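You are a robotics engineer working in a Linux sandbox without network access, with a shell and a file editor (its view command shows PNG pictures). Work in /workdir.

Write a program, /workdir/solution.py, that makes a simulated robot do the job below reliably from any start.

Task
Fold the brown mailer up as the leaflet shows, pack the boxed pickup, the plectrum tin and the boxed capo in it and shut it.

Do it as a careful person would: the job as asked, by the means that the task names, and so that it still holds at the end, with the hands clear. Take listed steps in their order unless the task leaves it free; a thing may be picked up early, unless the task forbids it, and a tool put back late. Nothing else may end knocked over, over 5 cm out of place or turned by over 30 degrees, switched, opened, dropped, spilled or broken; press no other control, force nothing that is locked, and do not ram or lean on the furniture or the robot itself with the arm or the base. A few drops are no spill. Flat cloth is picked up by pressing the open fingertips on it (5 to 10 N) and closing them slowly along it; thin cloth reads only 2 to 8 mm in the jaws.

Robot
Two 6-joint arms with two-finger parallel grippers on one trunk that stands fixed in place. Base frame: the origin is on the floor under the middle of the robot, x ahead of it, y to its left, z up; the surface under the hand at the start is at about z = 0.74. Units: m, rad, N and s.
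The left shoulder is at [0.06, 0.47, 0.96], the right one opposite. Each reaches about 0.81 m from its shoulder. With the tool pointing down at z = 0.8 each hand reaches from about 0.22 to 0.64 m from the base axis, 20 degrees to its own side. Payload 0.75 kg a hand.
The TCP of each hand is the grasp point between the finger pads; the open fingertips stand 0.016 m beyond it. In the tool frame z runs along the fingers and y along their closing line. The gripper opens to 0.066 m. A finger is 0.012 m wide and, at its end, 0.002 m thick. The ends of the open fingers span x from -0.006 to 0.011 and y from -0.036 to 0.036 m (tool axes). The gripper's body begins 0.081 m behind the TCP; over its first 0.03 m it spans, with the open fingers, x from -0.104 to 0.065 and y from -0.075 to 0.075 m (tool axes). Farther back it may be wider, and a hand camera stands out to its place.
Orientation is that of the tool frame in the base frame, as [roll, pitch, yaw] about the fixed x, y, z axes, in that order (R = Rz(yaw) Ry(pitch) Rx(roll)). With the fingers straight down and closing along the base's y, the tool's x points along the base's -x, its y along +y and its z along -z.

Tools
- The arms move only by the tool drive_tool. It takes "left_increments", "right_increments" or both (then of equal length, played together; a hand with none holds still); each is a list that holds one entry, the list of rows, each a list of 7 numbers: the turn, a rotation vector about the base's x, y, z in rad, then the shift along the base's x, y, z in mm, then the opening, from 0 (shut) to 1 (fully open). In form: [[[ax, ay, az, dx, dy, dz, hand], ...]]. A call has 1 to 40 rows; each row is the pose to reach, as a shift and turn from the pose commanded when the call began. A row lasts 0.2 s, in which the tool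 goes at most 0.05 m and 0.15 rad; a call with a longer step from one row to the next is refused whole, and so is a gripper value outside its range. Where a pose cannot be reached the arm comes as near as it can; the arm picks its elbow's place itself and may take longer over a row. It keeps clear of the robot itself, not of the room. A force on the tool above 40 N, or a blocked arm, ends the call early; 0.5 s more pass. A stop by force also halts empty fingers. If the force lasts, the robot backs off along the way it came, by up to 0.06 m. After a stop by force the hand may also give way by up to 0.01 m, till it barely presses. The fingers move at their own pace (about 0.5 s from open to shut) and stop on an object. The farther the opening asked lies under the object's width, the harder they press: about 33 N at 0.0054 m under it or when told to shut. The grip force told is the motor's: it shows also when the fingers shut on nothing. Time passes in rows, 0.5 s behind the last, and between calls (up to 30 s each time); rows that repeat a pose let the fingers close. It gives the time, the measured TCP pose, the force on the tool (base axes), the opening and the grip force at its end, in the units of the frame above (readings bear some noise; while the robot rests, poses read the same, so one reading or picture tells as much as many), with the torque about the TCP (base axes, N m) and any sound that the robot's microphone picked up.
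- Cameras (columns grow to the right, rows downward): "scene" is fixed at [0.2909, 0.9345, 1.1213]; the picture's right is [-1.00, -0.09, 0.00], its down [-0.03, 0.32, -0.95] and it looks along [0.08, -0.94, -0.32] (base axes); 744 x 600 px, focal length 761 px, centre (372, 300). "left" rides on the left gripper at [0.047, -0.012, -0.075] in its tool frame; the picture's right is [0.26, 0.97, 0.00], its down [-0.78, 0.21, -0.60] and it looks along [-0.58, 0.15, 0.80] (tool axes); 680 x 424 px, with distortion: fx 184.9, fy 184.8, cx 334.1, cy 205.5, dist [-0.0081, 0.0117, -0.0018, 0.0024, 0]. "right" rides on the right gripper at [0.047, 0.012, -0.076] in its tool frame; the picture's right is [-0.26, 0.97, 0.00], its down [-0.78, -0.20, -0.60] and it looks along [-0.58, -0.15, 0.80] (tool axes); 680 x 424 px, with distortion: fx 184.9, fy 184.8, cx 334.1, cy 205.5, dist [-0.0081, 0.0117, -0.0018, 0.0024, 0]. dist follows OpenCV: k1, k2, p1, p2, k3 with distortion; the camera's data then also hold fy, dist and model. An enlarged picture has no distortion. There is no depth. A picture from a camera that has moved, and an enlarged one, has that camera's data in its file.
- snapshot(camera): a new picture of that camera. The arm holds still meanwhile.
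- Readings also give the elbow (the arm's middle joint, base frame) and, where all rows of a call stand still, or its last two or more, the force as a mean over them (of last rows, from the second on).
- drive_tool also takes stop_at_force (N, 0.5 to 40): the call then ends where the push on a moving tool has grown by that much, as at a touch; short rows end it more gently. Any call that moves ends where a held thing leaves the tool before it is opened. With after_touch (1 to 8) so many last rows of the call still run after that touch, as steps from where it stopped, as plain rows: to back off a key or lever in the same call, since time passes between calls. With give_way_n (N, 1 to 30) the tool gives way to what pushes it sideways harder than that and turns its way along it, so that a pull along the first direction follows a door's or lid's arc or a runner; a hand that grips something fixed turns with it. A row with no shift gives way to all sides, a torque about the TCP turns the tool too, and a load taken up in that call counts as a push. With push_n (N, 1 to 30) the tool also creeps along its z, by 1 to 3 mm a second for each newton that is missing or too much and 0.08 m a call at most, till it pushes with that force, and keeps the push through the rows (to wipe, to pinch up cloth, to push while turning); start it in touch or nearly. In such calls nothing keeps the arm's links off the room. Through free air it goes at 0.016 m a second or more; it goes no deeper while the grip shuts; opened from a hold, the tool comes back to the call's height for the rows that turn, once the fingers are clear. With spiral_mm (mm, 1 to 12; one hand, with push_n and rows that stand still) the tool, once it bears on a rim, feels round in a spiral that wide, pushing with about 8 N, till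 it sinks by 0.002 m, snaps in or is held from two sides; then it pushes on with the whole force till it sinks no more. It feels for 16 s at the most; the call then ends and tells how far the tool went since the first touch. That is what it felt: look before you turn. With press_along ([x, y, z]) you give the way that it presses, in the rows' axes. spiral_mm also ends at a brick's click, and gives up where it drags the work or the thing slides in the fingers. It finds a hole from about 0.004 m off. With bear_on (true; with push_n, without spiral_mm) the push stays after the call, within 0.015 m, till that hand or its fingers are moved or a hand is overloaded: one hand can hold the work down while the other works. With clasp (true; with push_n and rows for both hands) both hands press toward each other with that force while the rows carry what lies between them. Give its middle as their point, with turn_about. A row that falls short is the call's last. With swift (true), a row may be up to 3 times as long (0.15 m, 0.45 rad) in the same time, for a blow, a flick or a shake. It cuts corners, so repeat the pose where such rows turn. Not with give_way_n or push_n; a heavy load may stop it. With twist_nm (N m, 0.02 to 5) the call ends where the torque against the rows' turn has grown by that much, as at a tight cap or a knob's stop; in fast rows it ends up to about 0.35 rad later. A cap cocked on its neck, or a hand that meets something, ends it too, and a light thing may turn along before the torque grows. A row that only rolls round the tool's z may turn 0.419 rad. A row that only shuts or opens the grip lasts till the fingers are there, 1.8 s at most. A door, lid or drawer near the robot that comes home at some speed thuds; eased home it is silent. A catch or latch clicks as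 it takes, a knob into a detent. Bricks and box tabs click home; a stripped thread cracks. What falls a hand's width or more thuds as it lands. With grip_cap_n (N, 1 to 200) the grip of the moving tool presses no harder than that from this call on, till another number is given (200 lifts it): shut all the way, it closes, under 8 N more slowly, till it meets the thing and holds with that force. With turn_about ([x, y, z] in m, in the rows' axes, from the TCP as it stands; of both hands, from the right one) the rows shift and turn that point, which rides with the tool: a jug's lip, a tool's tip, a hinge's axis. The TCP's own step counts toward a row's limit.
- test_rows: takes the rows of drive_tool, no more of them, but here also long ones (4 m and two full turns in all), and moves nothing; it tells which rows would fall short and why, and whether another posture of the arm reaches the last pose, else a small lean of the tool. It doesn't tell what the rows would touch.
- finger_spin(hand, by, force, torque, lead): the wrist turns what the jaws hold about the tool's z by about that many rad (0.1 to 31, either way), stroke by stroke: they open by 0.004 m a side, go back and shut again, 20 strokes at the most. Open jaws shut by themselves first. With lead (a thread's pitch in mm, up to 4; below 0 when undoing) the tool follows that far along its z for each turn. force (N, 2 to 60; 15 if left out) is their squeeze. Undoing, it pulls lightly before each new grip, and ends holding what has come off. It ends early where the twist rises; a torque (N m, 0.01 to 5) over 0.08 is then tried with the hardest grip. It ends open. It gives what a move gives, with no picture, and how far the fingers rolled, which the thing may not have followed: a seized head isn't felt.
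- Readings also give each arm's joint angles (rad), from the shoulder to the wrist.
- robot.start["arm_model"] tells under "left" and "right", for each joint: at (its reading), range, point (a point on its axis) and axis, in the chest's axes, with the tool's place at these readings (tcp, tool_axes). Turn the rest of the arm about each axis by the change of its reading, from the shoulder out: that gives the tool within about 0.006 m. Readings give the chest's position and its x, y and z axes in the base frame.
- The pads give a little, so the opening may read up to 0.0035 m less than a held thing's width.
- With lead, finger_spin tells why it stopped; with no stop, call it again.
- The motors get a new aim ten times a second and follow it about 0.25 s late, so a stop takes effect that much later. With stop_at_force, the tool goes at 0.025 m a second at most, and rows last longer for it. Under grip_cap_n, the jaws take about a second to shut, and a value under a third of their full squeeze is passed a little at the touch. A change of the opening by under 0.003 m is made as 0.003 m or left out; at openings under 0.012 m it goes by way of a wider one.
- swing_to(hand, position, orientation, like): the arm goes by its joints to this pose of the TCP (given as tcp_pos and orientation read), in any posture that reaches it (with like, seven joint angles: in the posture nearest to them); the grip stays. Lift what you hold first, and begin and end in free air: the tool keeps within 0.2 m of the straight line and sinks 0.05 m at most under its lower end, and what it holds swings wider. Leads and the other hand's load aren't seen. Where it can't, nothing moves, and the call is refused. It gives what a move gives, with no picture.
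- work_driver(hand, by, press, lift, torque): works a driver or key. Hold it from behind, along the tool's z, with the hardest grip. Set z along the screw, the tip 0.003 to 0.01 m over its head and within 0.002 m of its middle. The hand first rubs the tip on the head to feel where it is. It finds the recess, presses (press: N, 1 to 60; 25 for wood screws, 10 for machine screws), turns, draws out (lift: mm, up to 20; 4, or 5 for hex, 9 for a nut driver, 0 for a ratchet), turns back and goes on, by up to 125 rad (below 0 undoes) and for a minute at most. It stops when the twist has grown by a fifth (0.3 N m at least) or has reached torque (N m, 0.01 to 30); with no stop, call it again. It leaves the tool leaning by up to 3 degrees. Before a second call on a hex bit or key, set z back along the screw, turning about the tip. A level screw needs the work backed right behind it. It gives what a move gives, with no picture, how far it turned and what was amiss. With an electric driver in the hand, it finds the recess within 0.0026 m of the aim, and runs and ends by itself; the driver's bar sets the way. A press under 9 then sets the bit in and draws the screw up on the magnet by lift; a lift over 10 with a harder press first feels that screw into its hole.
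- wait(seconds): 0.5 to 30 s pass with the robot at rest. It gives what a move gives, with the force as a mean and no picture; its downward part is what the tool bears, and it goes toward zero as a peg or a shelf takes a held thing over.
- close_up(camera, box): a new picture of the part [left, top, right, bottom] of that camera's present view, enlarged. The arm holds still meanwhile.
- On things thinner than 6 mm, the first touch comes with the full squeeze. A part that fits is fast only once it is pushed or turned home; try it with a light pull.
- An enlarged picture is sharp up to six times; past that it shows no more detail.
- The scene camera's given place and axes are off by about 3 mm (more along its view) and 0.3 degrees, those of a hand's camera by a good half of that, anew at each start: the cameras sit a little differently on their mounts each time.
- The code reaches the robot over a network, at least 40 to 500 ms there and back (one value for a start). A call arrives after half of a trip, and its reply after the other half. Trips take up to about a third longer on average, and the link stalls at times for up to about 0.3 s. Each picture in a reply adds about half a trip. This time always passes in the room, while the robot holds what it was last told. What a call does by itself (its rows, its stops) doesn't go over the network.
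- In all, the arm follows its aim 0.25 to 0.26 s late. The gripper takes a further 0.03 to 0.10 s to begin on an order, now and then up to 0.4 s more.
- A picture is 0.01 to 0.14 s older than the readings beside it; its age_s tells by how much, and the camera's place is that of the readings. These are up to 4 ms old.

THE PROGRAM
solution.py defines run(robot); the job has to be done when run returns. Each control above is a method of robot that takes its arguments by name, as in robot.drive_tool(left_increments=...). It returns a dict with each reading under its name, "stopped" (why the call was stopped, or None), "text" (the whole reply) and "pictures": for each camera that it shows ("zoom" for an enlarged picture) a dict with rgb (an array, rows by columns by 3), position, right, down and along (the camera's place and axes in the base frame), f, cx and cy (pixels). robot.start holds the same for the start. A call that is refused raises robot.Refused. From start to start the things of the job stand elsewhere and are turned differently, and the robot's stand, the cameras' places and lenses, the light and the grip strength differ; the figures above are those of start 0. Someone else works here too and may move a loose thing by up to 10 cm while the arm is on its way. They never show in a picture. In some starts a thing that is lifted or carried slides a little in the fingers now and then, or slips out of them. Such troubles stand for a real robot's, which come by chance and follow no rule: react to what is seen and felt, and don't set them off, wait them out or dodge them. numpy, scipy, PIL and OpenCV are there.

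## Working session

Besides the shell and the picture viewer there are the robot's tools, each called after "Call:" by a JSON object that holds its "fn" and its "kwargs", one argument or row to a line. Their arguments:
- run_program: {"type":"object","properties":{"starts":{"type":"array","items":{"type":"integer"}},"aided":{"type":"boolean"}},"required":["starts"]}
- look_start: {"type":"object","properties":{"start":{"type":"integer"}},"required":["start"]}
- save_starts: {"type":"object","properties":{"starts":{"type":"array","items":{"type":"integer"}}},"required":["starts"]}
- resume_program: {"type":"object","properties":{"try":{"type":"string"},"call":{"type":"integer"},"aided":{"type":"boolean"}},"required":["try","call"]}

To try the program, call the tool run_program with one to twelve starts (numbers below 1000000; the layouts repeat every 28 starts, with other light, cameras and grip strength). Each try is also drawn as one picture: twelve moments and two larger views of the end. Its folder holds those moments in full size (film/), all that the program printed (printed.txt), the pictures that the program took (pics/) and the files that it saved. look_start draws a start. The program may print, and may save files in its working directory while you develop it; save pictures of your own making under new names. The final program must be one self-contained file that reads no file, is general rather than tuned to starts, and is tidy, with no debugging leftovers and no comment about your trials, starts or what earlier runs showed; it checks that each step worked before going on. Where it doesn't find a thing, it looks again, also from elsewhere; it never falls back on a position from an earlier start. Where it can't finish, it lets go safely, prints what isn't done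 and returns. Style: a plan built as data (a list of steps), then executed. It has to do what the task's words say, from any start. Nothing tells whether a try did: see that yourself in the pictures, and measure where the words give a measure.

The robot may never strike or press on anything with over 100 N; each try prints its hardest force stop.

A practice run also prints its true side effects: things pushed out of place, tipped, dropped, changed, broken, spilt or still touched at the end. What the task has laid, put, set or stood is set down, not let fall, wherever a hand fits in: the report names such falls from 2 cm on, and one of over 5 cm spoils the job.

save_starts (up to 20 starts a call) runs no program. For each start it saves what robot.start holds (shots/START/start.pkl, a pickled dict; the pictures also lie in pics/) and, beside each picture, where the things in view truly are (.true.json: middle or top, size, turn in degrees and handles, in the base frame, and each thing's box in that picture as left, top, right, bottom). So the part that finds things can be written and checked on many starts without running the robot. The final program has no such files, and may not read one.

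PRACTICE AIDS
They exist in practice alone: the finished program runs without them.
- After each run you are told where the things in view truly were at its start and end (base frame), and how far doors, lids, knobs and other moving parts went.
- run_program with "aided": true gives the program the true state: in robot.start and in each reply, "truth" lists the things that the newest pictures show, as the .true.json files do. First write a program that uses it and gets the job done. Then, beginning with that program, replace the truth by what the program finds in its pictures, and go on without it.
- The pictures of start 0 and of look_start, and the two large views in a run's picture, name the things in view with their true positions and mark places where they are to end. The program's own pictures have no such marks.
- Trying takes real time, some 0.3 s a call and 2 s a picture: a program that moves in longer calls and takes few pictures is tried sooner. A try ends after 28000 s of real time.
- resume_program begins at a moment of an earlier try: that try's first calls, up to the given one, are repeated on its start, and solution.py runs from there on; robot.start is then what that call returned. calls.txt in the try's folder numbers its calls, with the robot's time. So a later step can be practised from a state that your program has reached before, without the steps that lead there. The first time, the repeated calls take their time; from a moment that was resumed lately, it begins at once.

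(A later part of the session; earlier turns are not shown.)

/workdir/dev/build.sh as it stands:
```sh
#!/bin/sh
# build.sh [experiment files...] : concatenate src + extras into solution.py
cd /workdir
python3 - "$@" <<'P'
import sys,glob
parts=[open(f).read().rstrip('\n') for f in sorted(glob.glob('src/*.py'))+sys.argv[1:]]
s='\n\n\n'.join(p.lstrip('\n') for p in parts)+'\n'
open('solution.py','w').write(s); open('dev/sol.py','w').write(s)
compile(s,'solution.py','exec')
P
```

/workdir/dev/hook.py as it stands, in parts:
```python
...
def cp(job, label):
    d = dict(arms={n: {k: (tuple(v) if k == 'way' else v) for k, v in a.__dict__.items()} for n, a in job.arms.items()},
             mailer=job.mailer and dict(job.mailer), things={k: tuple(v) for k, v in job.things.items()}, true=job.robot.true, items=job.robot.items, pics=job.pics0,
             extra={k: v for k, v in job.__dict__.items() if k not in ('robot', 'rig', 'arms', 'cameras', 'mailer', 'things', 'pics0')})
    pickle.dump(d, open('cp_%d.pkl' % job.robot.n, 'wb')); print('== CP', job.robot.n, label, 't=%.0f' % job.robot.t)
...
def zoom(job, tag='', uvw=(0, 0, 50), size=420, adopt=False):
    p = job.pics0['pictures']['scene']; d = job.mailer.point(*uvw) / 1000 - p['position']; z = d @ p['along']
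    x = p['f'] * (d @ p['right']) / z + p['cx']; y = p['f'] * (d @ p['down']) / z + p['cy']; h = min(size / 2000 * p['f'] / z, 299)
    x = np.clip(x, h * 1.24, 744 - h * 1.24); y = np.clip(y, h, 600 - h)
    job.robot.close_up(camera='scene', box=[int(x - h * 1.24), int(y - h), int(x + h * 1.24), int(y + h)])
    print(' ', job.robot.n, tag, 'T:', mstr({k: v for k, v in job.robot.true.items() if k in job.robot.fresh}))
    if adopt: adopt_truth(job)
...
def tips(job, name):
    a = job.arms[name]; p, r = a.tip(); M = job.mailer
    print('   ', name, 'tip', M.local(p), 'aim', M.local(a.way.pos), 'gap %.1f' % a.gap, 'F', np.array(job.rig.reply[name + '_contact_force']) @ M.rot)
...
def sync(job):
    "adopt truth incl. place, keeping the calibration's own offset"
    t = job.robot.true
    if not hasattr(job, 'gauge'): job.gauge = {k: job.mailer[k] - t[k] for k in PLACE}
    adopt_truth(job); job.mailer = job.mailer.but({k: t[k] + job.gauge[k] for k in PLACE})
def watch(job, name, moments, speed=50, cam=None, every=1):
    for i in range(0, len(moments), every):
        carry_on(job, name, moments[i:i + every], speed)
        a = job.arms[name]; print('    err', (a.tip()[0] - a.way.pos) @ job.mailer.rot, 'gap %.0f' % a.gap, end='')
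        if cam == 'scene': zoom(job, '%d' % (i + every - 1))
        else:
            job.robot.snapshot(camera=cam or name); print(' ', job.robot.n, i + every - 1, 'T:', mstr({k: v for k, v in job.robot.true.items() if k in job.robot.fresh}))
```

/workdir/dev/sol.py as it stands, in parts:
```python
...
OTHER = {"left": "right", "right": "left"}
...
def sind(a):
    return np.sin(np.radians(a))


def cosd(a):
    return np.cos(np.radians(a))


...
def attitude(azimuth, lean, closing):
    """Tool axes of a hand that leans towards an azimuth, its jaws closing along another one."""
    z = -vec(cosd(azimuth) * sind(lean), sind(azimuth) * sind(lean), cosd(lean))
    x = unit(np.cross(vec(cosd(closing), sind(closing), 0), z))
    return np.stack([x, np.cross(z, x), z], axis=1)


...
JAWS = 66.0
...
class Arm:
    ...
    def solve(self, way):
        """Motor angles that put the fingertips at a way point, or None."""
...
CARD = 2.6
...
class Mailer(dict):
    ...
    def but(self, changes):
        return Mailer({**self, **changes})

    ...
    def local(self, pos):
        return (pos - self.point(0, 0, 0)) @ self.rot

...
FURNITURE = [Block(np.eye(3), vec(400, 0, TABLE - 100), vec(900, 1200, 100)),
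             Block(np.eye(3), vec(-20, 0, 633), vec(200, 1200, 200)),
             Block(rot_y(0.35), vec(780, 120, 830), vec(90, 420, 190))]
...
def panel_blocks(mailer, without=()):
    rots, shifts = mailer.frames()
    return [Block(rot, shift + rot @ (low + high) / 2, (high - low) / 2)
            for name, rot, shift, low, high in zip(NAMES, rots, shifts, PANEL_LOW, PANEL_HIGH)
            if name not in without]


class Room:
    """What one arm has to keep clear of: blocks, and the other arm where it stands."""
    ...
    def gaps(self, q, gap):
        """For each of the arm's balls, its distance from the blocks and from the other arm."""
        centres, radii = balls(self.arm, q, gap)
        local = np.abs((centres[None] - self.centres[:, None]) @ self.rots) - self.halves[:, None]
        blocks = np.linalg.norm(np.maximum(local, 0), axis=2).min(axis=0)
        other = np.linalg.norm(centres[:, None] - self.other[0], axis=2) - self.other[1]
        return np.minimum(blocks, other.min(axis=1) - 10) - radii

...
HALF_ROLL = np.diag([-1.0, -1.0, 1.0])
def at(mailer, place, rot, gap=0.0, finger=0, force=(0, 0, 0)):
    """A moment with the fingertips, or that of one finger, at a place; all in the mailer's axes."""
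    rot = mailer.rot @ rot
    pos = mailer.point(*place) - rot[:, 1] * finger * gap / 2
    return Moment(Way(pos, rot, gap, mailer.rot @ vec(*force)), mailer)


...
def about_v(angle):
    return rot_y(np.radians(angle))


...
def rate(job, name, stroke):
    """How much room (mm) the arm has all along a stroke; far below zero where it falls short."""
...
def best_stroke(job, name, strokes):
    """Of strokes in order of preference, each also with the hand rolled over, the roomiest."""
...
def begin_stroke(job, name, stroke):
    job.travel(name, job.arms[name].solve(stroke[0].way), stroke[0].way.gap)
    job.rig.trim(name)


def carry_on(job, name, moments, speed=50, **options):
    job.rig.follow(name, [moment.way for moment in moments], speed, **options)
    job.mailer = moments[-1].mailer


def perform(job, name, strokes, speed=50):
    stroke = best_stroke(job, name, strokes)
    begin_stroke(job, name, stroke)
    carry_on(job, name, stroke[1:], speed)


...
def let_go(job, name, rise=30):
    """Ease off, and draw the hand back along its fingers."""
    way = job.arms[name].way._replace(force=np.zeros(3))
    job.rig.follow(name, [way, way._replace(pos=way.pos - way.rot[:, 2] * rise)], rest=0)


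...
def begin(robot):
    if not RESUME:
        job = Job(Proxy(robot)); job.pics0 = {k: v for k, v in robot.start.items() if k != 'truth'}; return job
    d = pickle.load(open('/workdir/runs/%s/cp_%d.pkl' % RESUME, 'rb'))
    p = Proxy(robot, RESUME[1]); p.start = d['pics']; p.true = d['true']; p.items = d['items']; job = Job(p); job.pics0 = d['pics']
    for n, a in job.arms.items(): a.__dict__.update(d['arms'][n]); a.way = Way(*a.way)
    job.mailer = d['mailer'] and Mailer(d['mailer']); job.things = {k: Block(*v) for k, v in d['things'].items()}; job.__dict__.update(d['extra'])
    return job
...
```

Call:
{"fn": "resume_program", "kwargs": {
  "try": "011_start2",
  "call": 39,
  "aided": true
}}

```text
start 2: the program ran to its end; ended at 108 s after 8 calls; force stops 0; side effects: wj box is still touched; picture: runs/013_start2/film.png
truly, at the start (base frame, m): brown mailer middle [0.307, 0.152, 0.741], turned -79.0 degrees; boxed pickup middle [0.437, -0.263, 0.758], turned -101.0 degrees; brown mailer inside top [0.311, 0.153, 0.743], turned -79.0 degrees; plectrum tin middle [0.358, -0.243, 0.756], turned -110.0 degrees; boxed capo middle [0.282, -0.224, 0.756], turned -99.0 degrees; brown mailer back wall middle [0.402, 0.17, 0.741], turned to -0.0 degrees (shut 90.0, open 0.0); brown mailer right outer wall middle [0.331, 0.021, 0.741], turned to 0.0 degrees (shut 90.0, open 0.0); brown mailer right back ear middle [0.423, 0.049, 0.741], turned to 0.0 degrees (shut 90.0, open 0.0); brown mailer right wall top middle [0.338, -0.018, 0.741], turned to 0.0 degrees (shut 90.0, open 0.0); brown mailer front wall middle [0.212, 0.135, 0.741], turned to 0.0 degrees (shut 90.0, open 0.0); brown mailer right front ear middle [0.235, 0.014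, 0.741], turned to -0.0 degrees (shut 90.0, open 0.0); brown mailer right inner wall middle [0.345, -0.055, 0.741], turned to 0.0 degrees (shut 90.0, open 0.0); brown mailer lid middle [0.496, 0.188, 0.741], turned to -0.0 degrees (shut 90.0, open 0.0); brown mailer right lid wing middle [0.517, 0.076, 0.741], turned to 0.0 degrees (shut 90.0, open 0.0); brown mailer left outer wall middle [0.282, 0.284, 0.741], turned to 0.0 degrees (shut 90.0, open 0.0); brown mailer left back ear middle [0.378, 0.29, 0.741], turned to 0.0 degrees (shut 90.0, open 0.0)
truly, at the end (base frame, m): brown mailer middle [0.309, 0.15, 0.741], turned -79.0 degrees; boxed pickup middle [0.437, -0.263, 0.758], turned -101.0 degrees; brown mailer inside top [0.313, 0.15, 0.743], turned -79.0 degrees; plectrum tin middle [0.358, -0.243, 0.756], turned -110.0 degrees; boxed capo middle [0.282, -0.224, 0.756], turned -99.0 degrees; brown mailer right outer wall middle [0.333, 0.018, 0.741], turned to 0.0 degrees (shut 90.0, open 0.0); brown mailer right front ear middle [0.237, 0.012, 0.742], turned to 0.0 degrees (shut 90.0, open 0.0); brown mailer right wall top middle [0.341, -0.02, 0.741], turned to -0.0 degrees (shut 90.0, open 0.0); brown mailer front wall middle [0.214, 0.132, 0.742], turned to 0.0 degrees (shut 90.0, open 0.0); brown mailer right back ear middle [0.425, 0.047, 0.742], turned to 0.0 degrees (shut 90.0, open 0.0); brown mailer back wall middle [0.404, 0.168, 0.741], turned to -0.0 degrees (shut 90.0, open 0.0); brown mailer right inner wall middle [0.348, -0.058, 0.742], turned to -0.0 degrees (shut 90.0, open 0.0); brown mailer left outer wall middle [0.284, 0.281, 0.741], turned to -0.0 degrees (shut 90.0, open 0.0); brown mailer left front ear middle [0.192, 0.253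, 0.742], turned to 0.0 degrees (shut 90.0, open 0.0); brown mailer right lid wing middle [0.519, 0.074, 0.742], turned to 0.0 degrees (shut 90.0, open 0.0); brown mailer lid middle [0.498, 0.185, 0.741], turned to -0.0 degrees (shut 90.0, open 0.0)
truly, parts that move: brown mailer back wall turns from 90 (shut) to 0 (open) degrees: -0 at the start, -0 to -0 on the way, -0 at the end; brown mailer right outer wall turns from 90 (shut) to 0 (open) degrees: 0 at the start, 0 to 0 on the way, 0 at the end; brown mailer right back ear turns from 90 (shut) to 0 (open) degrees: 0 at the start, 0 to 0 on the way, 0 at the end; brown mailer right wall top turns from 90 (shut) to 0 (open) degrees: 0 at the start, 0 to 0 on the way, -0 at the end; brown mailer front wall turns from 90 (shut) to 0 (open) degrees: 0 at the start, 0 to 0 on the way, 0 at the end; brown mailer right front ear turns from 90 (shut) to 0 (open) degrees: -0 at the start, -0 to -0 on the way, 0 at the end; brown mailer right inner wall turns from 90 (shut) to 0 (open) degrees: 0 at the start, 0 to 0 on the way, -0 at the end; brown mailer lid turns from 90 (shut) to 0 (open) degrees: -0 at the start, -0 to -0 on the way, -0 at the end
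  44 slid T: x=309 y=150 yaw=11
    left tip [ 0.9  2.2 32.8] aim [ 0.   0.  32.6] gap 65.9 F [-0.1  0.3 -6.6]
    left tip [-18.8 -70.3   3.7] aim [-20.  -70.    2.6] gap 0.0 F [-0.2  0.7 14.6]
== CP 47 held t=108
Traceback (most recent call last):
  File "solution.py", line 951, in run
    try: experiment(job)
         ~~~~~~~~~~^^^^^
  File "solution.py", line 998, in experiment
    st=best_stroke(job,'right',[raise_back(job.mailer)]); print(rate(job,'right',st))
  File "solution.py", line 843, in best_stroke
    raise Failed(f"no room for the {name} hand")
<run_path>.Failed: no room for the right hand
```

```bash
cd /workdir && cat > dev/x.py <<'E'
RESUME = ('011_start2',39)
def experiment(job):
    sync(job)
    for gap,rot,f in ((66.,attitude(180,0,270),5),(66.,attitude(180,0,270),10),(0.,attitude(90,30,90),8),(66.,attitude(90,25,180),8)):
        m=job.mailer
        path=[m.but({'y':m['y']+d}) for d in (0,15,30)]
        st=[at(m,(0,0,h),rot,gap) for h in (30,CARD)]+[at(p,(0,0,CARD),rot,gap,force=(0,0,-f)) for p in path]
        st=best_stroke(job,'left',[st]); begin_stroke(job,'left',st)
        watch(job,'left',st[1:],30,every=2); tips(job,'left'); let_go(job,'left'); zoom(job); sync(job)
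E
dev/build.sh dev/hook.py dev/x.py
```

```text
(no output)
```

Call:
{"fn": "resume_program", "kwargs": {
  "try": "011_start2",
  "call": 39,
  "aided": true
}}

```text
start 2: the program ran to its end; ended at 133 s after 29 calls; force stops 0; side effects: none; picture: runs/014_start2/film.png
truly, at the start (base frame, m): brown mailer middle [0.307, 0.152, 0.741], turned -79.0 degrees; boxed pickup middle [0.437, -0.263, 0.758], turned -101.0 degrees; brown mailer inside top [0.311, 0.153, 0.743], turned -79.0 degrees; plectrum tin middle [0.358, -0.243, 0.756], turned -110.0 degrees; boxed capo middle [0.282, -0.224, 0.756], turned -99.0 degrees; brown mailer back wall middle [0.402, 0.17, 0.741], turned to -0.0 degrees (shut 90.0, open 0.0); brown mailer right outer wall middle [0.331, 0.021, 0.741], turned to 0.0 degrees (shut 90.0, open 0.0); brown mailer right back ear middle [0.423, 0.049, 0.741], turned to 0.0 degrees (shut 90.0, open 0.0); brown mailer right wall top middle [0.338, -0.018, 0.741], turned to 0.0 degrees (shut 90.0, open 0.0); brown mailer front wall middle [0.212, 0.135, 0.741], turned to 0.0 degrees (shut 90.0, open 0.0); brown mailer right front ear middle [0.235, 0.014, 0.741], turned to -0.0 degrees (shut 90.0, open 0.0); brown mailer right inner wall middle [0.345, -0.055, 0.741], turned to 0.0 degrees (shut 90.0, open 0.0); brown mailer lid middle [0.496, 0.188, 0.741], turned to -0.0 degrees (shut 90.0, open 0.0); brown mailer right lid wing middle [0.517, 0.076, 0.741], turned to 0.0 degrees (shut 90.0, open 0.0); brown mailer left outer wall middle [0.282, 0.284, 0.741], turned to 0.0 degrees (shut 90.0, open 0.0); brown mailer left back ear middle [0.378, 0.29, 0.741], turned to 0.0 degrees (shut 90.0, open 0.0)
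truly, at the end (base frame, m): brown mailer middle [0.309, 0.231, 0.742], turned -84.0 degrees; boxed pickup middle [0.437, -0.263, 0.758], turned -101.0 degrees; brown mailer inside top [0.313, 0.232, 0.743], turned -84.0 degrees; plectrum tin middle [0.358, -0.243, 0.756], turned -110.0 degrees; boxed capo middle [0.282, -0.224, 0.756], turned -99.0 degrees; brown mailer front wall middle [0.213, 0.221, 0.742], turned to 0.0 degrees (shut 90.0, open 0.0); brown mailer left outer wall middle [0.296, 0.365, 0.742], turned to 0.0 degrees (shut 90.0, open 0.0); brown mailer back wall middle [0.406, 0.241, 0.742], turned to -0.0 degrees (shut 90.0, open 0.0); brown mailer left front ear middle [0.201, 0.343, 0.742], turned to 0.0 degrees (shut 90.0, open 0.0); brown mailer left back ear middle [0.392, 0.363, 0.742], turned to 0.0 degrees (shut 90.0, open 0.0); brown mailer left wall top middle [0.292, 0.403, 0.742], turned to 0.0 degrees (shut 90.0, open 0.0); brown mailer right outer wall middle [0.323, 0.098, 0.742], turned to 0.0 degrees (shut 90.0, open 0.0); brown mailer left inner wall middle [0.288, 0.441, 0.742], turned to -0.0 degrees (shut 90.0, open 0.0); brown mailer right front ear middle [0.227, 0.1, 0.742], turned to 0.0 degrees (shut 90.0, open 0.0); brown mailer right back ear middle [0.417, 0.119, 0.742], turned to 0.0 degrees (shut 90.0, open 0.0); brown mailer lid middle [0.501, 0.251, 0.742], turned to 0.0 degrees (shut 90.0, open 0.0)
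truly, parts that move: brown mailer back wall turns from 90 (shut) to 0 (open) degrees: -0 at the start, -0 to -0 on the way, -0 at the end; brown mailer right outer wall turns from 90 (shut) to 0 (open) degrees: 0 at the start, 0 to 0 on the way, 0 at the end; brown mailer right back ear turns from 90 (shut) to 0 (open) degrees: 0 at the start, 0 to 0 on the way, 0 at the end; brown mailer right wall top turns from 90 (shut) to 0 (open) degrees: 0 at the start, 0 to 0 on the way, 0 at the end; brown mailer front wall turns from 90 (shut) to 0 (open) degrees: 0 at the start, 0 to 0 on the way, 0 at the end; brown mailer right front ear turns from 90 (shut) to 0 (open) degrees: -0 at the start, -0 to -0 on the way, 0 at the end; brown mailer right inner wall turns from 90 (shut) to 0 (open) degrees: 0 at the start, 0 to 0 on the way, 0 at the end; brown mailer lid turns from 90 (shut) to 0 (open) degrees: -0 at the start, -0 to -0 on the way, 0 at the end
    err [-0.7  2.3  0. ] gap 66  43 1 T: x=307 y=152 yaw=11
    err [-2.5  0.7  0.2] gap 66  45 3 T: x=307 y=167 yaw=9
    left tip [-2.5  0.7  2.8] aim [0.  0.  2.6] gap 65.9 F [ 3.  -7.6 -1.4]
  47  T: x=307 y=168 yaw=9
    err [-0.8 -1.3  0.1] gap 66  50 1 T: x=307 y=168 yaw=9
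    err [-4.6 -2.2 -0.1] gap 66  52 3 T: x=306 y=187 yaw=8
    left tip [-4.6 -2.2  2.5] aim [0.  0.  2.6] gap 65.9 F [ 2.8 -8.8  2.5]
  54  T: x=306 y=188 yaw=8
    err [ 0.6 -0.3  0.4] gap 0  57 1 T: x=307 y=187 yaw=8
    err [-2.5 -1.7  0. ] gap 0  59 3 T: x=307 y=210 yaw=7
    left tip [-2.5 -1.7  2.6] aim [0.  0.  2.6] gap 0.0 F [ 2.6 -5.6  1.2]
  61  T: x=307 y=211 yaw=7
    err [-1.8 -0.3  2. ] gap 66  64 1 T: x=307 y=210 yaw=7
    err [ 0.4 -3.   2.4] gap 66  66 3 T: x=309 y=230 yaw=6
    left tip [ 0.4 -3.   5. ] aim [0.  0.  2.6] gap 65.9 F [ 3.1 -5.1  2.1]
  68  T: x=309 y=231 yaw=6
```

```bash
cd /workdir && cat > dev/x.py <<'E'
RESUME = ('011_start2',39)
def experiment(job):
    sync(job)
    for gap,rot,f,d,sp in ((0.,attitude(90,20,90),4,60,15),(0.,attitude(90,20,90),8,-60,100),(0.,attitude(90,40,180),8,60,40),(0.,attitude(90,40,180),8,-60,40),(0.,attitude(90,0,180),14,60,40)):
        m=job.mailer; print('gap',gap,'f',f,'d',d,'speed',sp)
        path=[m.but({'y':m['y']+d*t}) for t in (0,.17,.5,1)]
        st=[at(m,(60,0,h),rot,gap) for h in (30,CARD)]+[at(p,(60,0,CARD),rot,gap,force=(0,0,-f)) for p in path]
        st=best_stroke(job,'left',[st]); begin_stroke(job,'left',st); carry_on(job,'left',st[1:3],40)
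        watch(job,'left',st[3:],sp); let_go(job,'left'); sync(job)
E
dev/build.sh dev/hook.py dev/x.py; cat > dev/p.sh <<'E'
#!/bin/sh
# last run's printed
cd /workdir/runs; for d in $(ls -d $(ls | tail -1 | cut -c1-3)_*); do echo "#### $d"; grep -v '^ *$' $d/printed.txt | cut -c1-${1:-200}; done
E
chmod +x dev/p.sh
```

```text
(no output)
```

Call:
{"fn": "resume_program", "kwargs": {
  "try": "011_start2",
  "call": 39,
  "aided": true
}}

```text
start 2: the program ran to its end; ended at 157 s after 49 calls; force stops 0; side effects: none; picture: runs/015_start2/film.png
truly, at the start (base frame, m): brown mailer middle [0.307, 0.152, 0.741], turned -79.0 degrees; boxed pickup middle [0.437, -0.263, 0.758], turned -101.0 degrees; brown mailer inside top [0.311, 0.153, 0.743], turned -79.0 degrees; plectrum tin middle [0.358, -0.243, 0.756], turned -110.0 degrees; boxed capo middle [0.282, -0.224, 0.756], turned -99.0 degrees; brown mailer back wall middle [0.402, 0.17, 0.741], turned to -0.0 degrees (shut 90.0, open 0.0); brown mailer right outer wall middle [0.331, 0.021, 0.741], turned to 0.0 degrees (shut 90.0, open 0.0); brown mailer right back ear middle [0.423, 0.049, 0.741], turned to 0.0 degrees (shut 90.0, open 0.0); brown mailer right wall top middle [0.338, -0.018, 0.741], turned to 0.0 degrees (shut 90.0, open 0.0); brown mailer front wall middle [0.212, 0.135, 0.741], turned to 0.0 degrees (shut 90.0, open 0.0); brown mailer right front ear middle [0.235, 0.014, 0.741], turned to -0.0 degrees (shut 90.0, open 0.0); brown mailer right inner wall middle [0.345, -0.055, 0.741], turned to 0.0 degrees (shut 90.0, open 0.0); brown mailer lid middle [0.496, 0.188, 0.741], turned to -0.0 degrees (shut 90.0, open 0.0); brown mailer right lid wing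 middle [0.517, 0.076, 0.741], turned to 0.0 degrees (shut 90.0, open 0.0); brown mailer left outer wall middle [0.282, 0.284, 0.741], turned to 0.0 degrees (shut 90.0, open 0.0); brown mailer left back ear middle [0.378, 0.29, 0.741], turned to 0.0 degrees (shut 90.0, open 0.0)
truly, at the end (base frame, m): brown mailer middle [0.324, 0.185, 0.741], turned -80.0 degrees; boxed pickup middle [0.437, -0.263, 0.758], turned -101.0 degrees; brown mailer inside top [0.328, 0.186, 0.743], turned -80.0 degrees; plectrum tin middle [0.358, -0.243, 0.756], turned -110.0 degrees; boxed capo middle [0.282, -0.224, 0.756], turned -99.0 degrees; brown mailer back wall middle [0.42, 0.202, 0.741], turned to -0.0 degrees (shut 90.0, open 0.0); brown mailer left back ear middle [0.396, 0.323, 0.742], turned to 0.0 degrees (shut 90.0, open 0.0); brown mailer lid middle [0.513, 0.219, 0.741], turned to -0.0 degrees (shut 90.0, open 0.0); brown mailer right back ear middle [0.44, 0.082, 0.742], turned to 0.0 degrees (shut 90.0, open 0.0); brown mailer left outer wall middle [0.3, 0.317, 0.742], turned to 0.0 degrees (shut 90.0, open 0.0); brown mailer right outer wall middle [0.348, 0.053, 0.742], turned to 0.0 degrees (shut 90.0, open 0.0); brown mailer front wall middle [0.229, 0.168, 0.742], turned to 0.0 degrees (shut 90.0, open 0.0); brown mailer left lid wing middle [0.493, 0.331, 0.742], turned to 0.0 degrees (shut 90.0, open 0.0); brown mailer left wall top middle [0.293, 0.355, 0.742], turned to -0.0 degrees (shut 90.0, open 0.0); brown mailer right lid wing middle [0.534, 0.108, 0.742], turned to 0.0 degrees (shut 90.0, open 0.0); brown mailer right wall top middle [0.355, 0.015, 0.742], turned to -0.0 degrees (shut 90.0, open 0.0)
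truly, parts that move: brown mailer back wall turns from 90 (shut) to 0 (open) degrees: -0 at the start, -0 to -0 on the way, -0 at the end; brown mailer right outer wall turns from 90 (shut) to 0 (open) degrees: 0 at the start, 0 to 0 on the way, 0 at the end; brown mailer right back ear turns from 90 (shut) to 0 (open) degrees: 0 at the start, 0 to 0 on the way, 0 at the end; brown mailer right wall top turns from 90 (shut) to 0 (open) degrees: 0 at the start, 0 to 0 on the way, -0 at the end; brown mailer front wall turns from 90 (shut) to 0 (open) degrees: 0 at the start, 0 to 0 on the way, 0 at the end; brown mailer right front ear turns from 90 (shut) to 0 (open) degrees: -0 at the start, -0 to -0 on the way, -0 at the end; brown mailer right inner wall turns from 90 (shut) to 0 (open) degrees: 0 at the start, 0 to 0 on the way, 0 at the end; brown mailer lid turns from 90 (shut) to 0 (open) degrees: -0 at the start, -0 to -0 on the way, -0 at the end
gap 0.0 f 4 d 60 speed 15
    err [-1.7 -2.4  0.6] gap 0  44 0 T: x=305 y=157 yaw=11
    err [-2.7 -2.6  0.2] gap 0  46 1 T: x=305 y=171 yaw=10
    err [-2.1 -1.9  0.5] gap 0  48 2 T: x=307 y=193 yaw=10
gap 0.0 f 8 d -60 speed 100
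    err [5.6 4.7 0.4] gap 0  54 0 T: x=308 y=191 yaw=10
    err [ 7.8  7.6 -0.3] gap 0  56 1 T: x=311 y=175 yaw=10
    err [10.8  8.5 -0.4] gap 0  58 2 T: x=314 y=149 yaw=10
gap 0.0 f 8 d 60 speed 40
    err [-1.  -3.9  3.4] gap 0  63 0 T: x=312 y=147 yaw=10
    err [-2.3 -4.4  2.8] gap 0  65 1 T: x=313 y=162 yaw=10
    err [-2.3 -4.2  3.3] gap 0  67 2 T: x=313 y=186 yaw=10
gap 0.0 f 8 d -60 speed 40
    err [7.5 3.1 2.6] gap 0  73 0 T: x=319 y=183 yaw=10
    err [15.1  8.8  2.7] gap 0  75 1 T: x=326 y=170 yaw=10
    err [20.8  9.2  3.2] gap 0  77 2 T: x=332 y=142 yaw=11
gap 0.0 f 14 d 60 speed 40
    err [-4.  -5.4 -0.7] gap 0  83 0 T: x=324 y=142 yaw=11
    err [-6.5 -8.1  0.1] gap 0  85 1 T: x=322 y=158 yaw=10
    err [-7.6 -7.4 -0.5] gap 0  87 2 T: x=322 y=183 yaw=10
```

```bash
cd /workdir && cat >> dev/hook.py <<'E'
def explain(job, name, stroke):
    arm, other = job.arms[name], job.arms[OTHER[name]]
    for roll in (np.eye(3), HALF_ROLL):
        print(' roll')
        for way, mailer in stroke:
            q = arm.solve(way._replace(rot=way.rot @ roll))
            if q is None: print('   unreach', mailer.local(way.pos)); continue
            a = Room(arm, other, FURNITURE[1:] + list(job.things.values())).gaps(q, way.gap); b = Room(arm, other, FURNITURE[:1] + panel_blocks(mailer)).gaps(q, way.gap)
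            print('  ', mailer.local(way.pos).round(), np.round(q, 2).tolist(), 'around %.0f #%d card %.0f #%d' % (a.min(), a.argmin(), b[10:].min(), b[10:].argmin() + 10))
def offline(run, call):
    global RESUME
    RESUME = (run, call)
    class R: start = {}; Refused = Exception
    return begin(R)
E
cat > dev/x.py <<'E'
RESUME = ('013_start2',47)
def raise_back(m, lean=42, N=6, v=-111):
    def S(a, r, f=0., down=0., w=0., tilt=6):
        mm = m.but({'back': a})
        return at(mm, (61.5 + r*cosd(a), v, r*sind(a)+w), about_v(tilt) @ attitude(-90, lean, 0), JAWS, 1, (-f*cosd(a), 0, -f*sind(a)-down))
    st=[S(0,75,w=25),S(0,75,w=3),S(0,75,w=3,down=2),S(0,68,2,2,w=3),S(0,68,N,1,w=3)]
    st+=[S(a,68,f,w=3*cosd(a)) for a,f in ((10,N),(20,N),(30,N*.7),(40,N*.4),(50,1))]
    st+=[S(a,r,0,tilt=t) for a,r,t in ((60,64,6),(75,58,3),(90,55,0),(100,55,-10),(110,55,-20))]
    return st
E
dev/build.sh dev/hook.py dev/x.py; python3 - <<'E'
import sys; sys.path.insert(0,'dev')
from sol import *
job=offline('013_start2',47); explain(job,'right',raise_back(job.mailer)[::2])
print(job.arms['left'].way.rot)
E
```

```text
 roll
   [ 104. -111.   28.] [0.75, 1.07, 0.92, 0.84, 0.95, 1.75] around 13 #14 card 13 #14
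   [ 104. -111.    6.] [0.75, 1.12, 0.91, 0.86, 0.93, 1.72] around 25 #14 card 9 #20
   [  97. -111.    6.] [0.76, 1.1, 0.96, 0.87, 0.91, 1.7] around 20 #14 card 9 #20
   [  93. -111.   30.] [0.76, 1.03, 1.01, 0.86, 0.92, 1.72] around 4 #14 card 4 #14
   [  81. -111.   49.] [0.77, 0.95, 1.09, 0.87, 0.91, 1.72] around -14 #14 card -14 #14
   [  61. -111.   59.] [0.79, 0.88, 1.21, 0.9, 0.86, 1.69] around -30 #14 card -30 #14
   [  29. -111.   55.] [0.85, 0.77, 1.45, 1.0, 0.67, 1.52] around -31 #18 card -31 #18
   [  12. -111.   40.] [0.95, 0.69, 1.72, 1.64, 0.3, 0.7] around -38 #18 card -38 #18
 roll
   [ 104. -111.   28.] [0.76, 1.08, 0.89, 0.83, 0.96, -1.37] around 9 #13 card 9 #13
   [ 104. -111.    6.] [0.76, 1.13, 0.88, 0.84, 0.94, -1.4] around 21 #13 card 21 #13
   [  97. -111.    6.] [0.76, 1.1, 0.93, 0.86, 0.92, -1.42] around 16 #13 card 16 #13
   [  93. -111.   30.] [0.77, 1.04, 0.98, 0.85, 0.93, -1.4] around -0 #13 card -0 #13
   [  81. -111.   49.] [0.78, 0.96, 1.07, 0.85, 0.91, -1.4] around -17 #13 card -17 #13
   [  61. -111.   59.] [0.8, 0.88, 1.19, 0.88, 0.87, -1.42] around -34 #13 card -34 #13
   [  29. -111.   55.] [0.86, 0.77, 1.43, 0.98, 0.68, -1.59] around -37 #12 card -37 #12
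   [  12. -111.   40.] [0.96, 0.69, 1.71, 1.6, 0.29, -2.39] around -40 #19 card -40 #19
[[-0.3  0.9  0.1]
 [ 0.9  0.4 -0.2]
 [-0.2 -0.  -1. ]]
```

```bash
cd /workdir && cat > dev/x.py <<'E'
RESUME = ('013_start2',47)
def raise_back(m, lean=42, N=6, v=-111):
    def S(a, r, f=0., down=0., w=0., tilt=10):
        mm = m.but({'back': a})
        return at(mm, (61.5 + r*cosd(a), v, r*sind(a)+w), about_v(tilt) @ attitude(-90, lean, 0), 32., 1, (-f*cosd(a), 0, -f*sind(a)-down))
    st=[S(0,75,w=25),S(0,75,w=3),S(0,75,w=3,down=2),S(0,68,2,2,w=3),S(0,68,N,1,w=3)]
    st+=[S(a,68,f,w=3*cosd(a)) for a,f in ((10,N),(20,N),(30,N*.7),(40,N*.4),(50,1))]
    st+=[S(a,r,0) for a,r in ((60,64),(75,58),(90,55),(100,55),(112,55))]
    return st
def experiment(job):
    let_go(job,'left')
    m=job.mailer
    perform(job,'left',[[at(m,(-30,-65,h),attitude(100,40,c),force=(0,0,-f)) for h,f in ((30,0),(CARD,0),(CARD,12))] for c in (100,190)])
    cp(job,'held')
    st=raise_back(job.mailer); explain(job,'right',st[::7])
    st=best_stroke(job,'right',[st]); print(rate(job,'right',st))
    begin_stroke(job,'right',st)
    watch(job,'right',st[1:5],25,every=4)
    watch(job,'right',st[5:],40,every=2)
    zoom(job,'end'); let_go(job,'right',60); zoom(job,'released'); job.robot.wait(seconds=20); zoom(job,'20 s'); sync(job); cp(job,'back up')
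E
dev/build.sh dev/hook.py dev/x.py
```

```text
(no output)
```

Call:
{"fn": "resume_program", "kwargs": {
  "try": "013_start2",
  "call": 47,
  "aided": true
}}

```text
start 2: the program ran to its end; ended at 119 s after 4 calls; force stops 0; side effects: wj box is still touched; picture: runs/016_start2/film.png
truly, at the start (base frame, m): brown mailer middle [0.307, 0.152, 0.741], turned -79.0 degrees; boxed pickup middle [0.437, -0.263, 0.758], turned -101.0 degrees; brown mailer inside top [0.311, 0.153, 0.743], turned -79.0 degrees; plectrum tin middle [0.358, -0.243, 0.756], turned -110.0 degrees; boxed capo middle [0.282, -0.224, 0.756], turned -99.0 degrees; brown mailer back wall middle [0.402, 0.17, 0.741], turned to -0.0 degrees (shut 90.0, open 0.0); brown mailer right outer wall middle [0.331, 0.021, 0.741], turned to 0.0 degrees (shut 90.0, open 0.0); brown mailer right back ear middle [0.423, 0.049, 0.741], turned to 0.0 degrees (shut 90.0, open 0.0); brown mailer right wall top middle [0.338, -0.018, 0.741], turned to 0.0 degrees (shut 90.0, open 0.0); brown mailer front wall middle [0.212, 0.135, 0.741], turned to 0.0 degrees (shut 90.0, open 0.0); brown mailer right front ear middle [0.235, 0.014, 0.741], turned to -0.0 degrees (shut 90.0, open 0.0); brown mailer right inner wall middle [0.345, -0.055, 0.741], turned to 0.0 degrees (shut 90.0, open 0.0); brown mailer lid middle [0.496, 0.188, 0.741], turned to -0.0 degrees (shut 90.0, open 0.0); brown mailer right lid wing middle [0.517, 0.076, 0.741], turned to 0.0 degrees (shut 90.0, open 0.0); brown mailer left outer wall middle [0.282, 0.284, 0.741], turned to 0.0 degrees (shut 90.0, open 0.0); brown mailer left back ear middle [0.378, 0.29, 0.741], turned to 0.0 degrees (shut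 90.0, open 0.0)
truly, at the end (base frame, m): brown mailer middle [0.309, 0.149, 0.741], turned -79.0 degrees; boxed pickup middle [0.437, -0.263, 0.758], turned -101.0 degrees; plectrum tin middle [0.358, -0.243, 0.756], turned -110.0 degrees; boxed capo middle [0.282, -0.224, 0.756], turned -99.0 degrees; brown mailer front wall middle [0.214, 0.13, 0.742], turned to 0.0 degrees (shut 90.0, open 0.0); brown mailer right outer wall middle [0.334, 0.017, 0.742], turned to 0.0 degrees (shut 90.0, open 0.0); brown mailer right front ear middle [0.238, 0.01, 0.742], turned to 0.0 degrees (shut 90.0, open 0.0); brown mailer right wall top middle [0.342, -0.021, 0.742], turned to -0.0 degrees (shut 90.0, open 0.0); brown mailer back wall middle [0.405, 0.167, 0.742], turned to -0.0 degrees (shut 90.0, open 0.0); brown mailer right back ear middle [0.426, 0.046, 0.742], turned to 0.0 degrees (shut 90.0, open 0.0); brown mailer right inner wall middle [0.349, -0.059, 0.742], turned to -0.0 degrees (shut 90.0, open 0.0); brown mailer left front ear middle [0.192, 0.251, 0.742], turned to 0.0 degrees (shut 90.0, open 0.0); brown mailer left outer wall middle [0.284, 0.28, 0.742], turned to 0.0 degrees (shut 90.0, open 0.0); brown mailer left back ear middle [0.38, 0.287, 0.742], turned to 0.0 degrees (shut 90.0, open 0.0); brown mailer left wall top middle [0.277, 0.318, 0.742], turned to 0.0 degrees (shut 90.0, open 0.0); brown mailer lid middle [0.498, 0.185, 0.742], turned to -0.0 degrees (shut 90.0, open 0.0)
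truly, parts that move: brown mailer back wall turns from 90 (shut) to 0 (open) degrees: -0 at the start, -0 to -0 on the way, -0 at the end; brown mailer right outer wall turns from 90 (shut) to 0 (open) degrees: 0 at the start, 0 to 0 on the way, 0 at the end; brown mailer right back ear turns from 90 (shut) to 0 (open) degrees: 0 at the start, 0 to 0 on the way, 0 at the end; brown mailer right wall top turns from 90 (shut) to 0 (open) degrees: 0 at the start, 0 to 0 on the way, -0 at the end; brown mailer front wall turns from 90 (shut) to 0 (open) degrees: 0 at the start, 0 to 0 on the way, 0 at the end; brown mailer right front ear turns from 90 (shut) to 0 (open) degrees: -0 at the start, -0 to -0 on the way, 0 at the end; brown mailer right inner wall turns from 90 (shut) to 0 (open) degrees: 0 at the start, 0 to 0 on the way, -0 at the end; brown mailer lid turns from 90 (shut) to 0 (open) degrees: -0 at the start, -0 to -0 on the way, -0 at the end
== CP 51 held t=119
 roll
   unreach [ 120.7 -111.    27.8]
   [ 105. -111.   39.] [0.74, 1.1, 0.83, 0.82, 1.05, 1.84] around 85 #34 card 28 #17
   [  25. -111.   54.] [0.82, 0.83, 1.34, 0.96, 0.85, 1.67] around 57 #5 card 8 #14
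 roll
   unreach [ 120.7 -111.    27.8]
   [ 105. -111.   39.] [0.75, 1.11, 0.79, 0.81, 1.07, -1.28] around 85 #34 card 29 #10
   [  25. -111.   54.] [0.83, 0.83, 1.31, 0.95, 0.86, -1.44] around 57 #0 card 2 #13
Traceback (most recent call last):
  File "solution.py", line 951, in run
    try: experiment(job)
         ~~~~~~~~~~^^^^^
  File "solution.py", line 1012, in experiment
    st=best_stroke(job,'right',[st]); print(rate(job,'right',st))
  File "solution.py", line 843, in best_stroke
    raise Failed(f"no room for the {name} hand")
<run_path>.Failed: no room for the right hand
```

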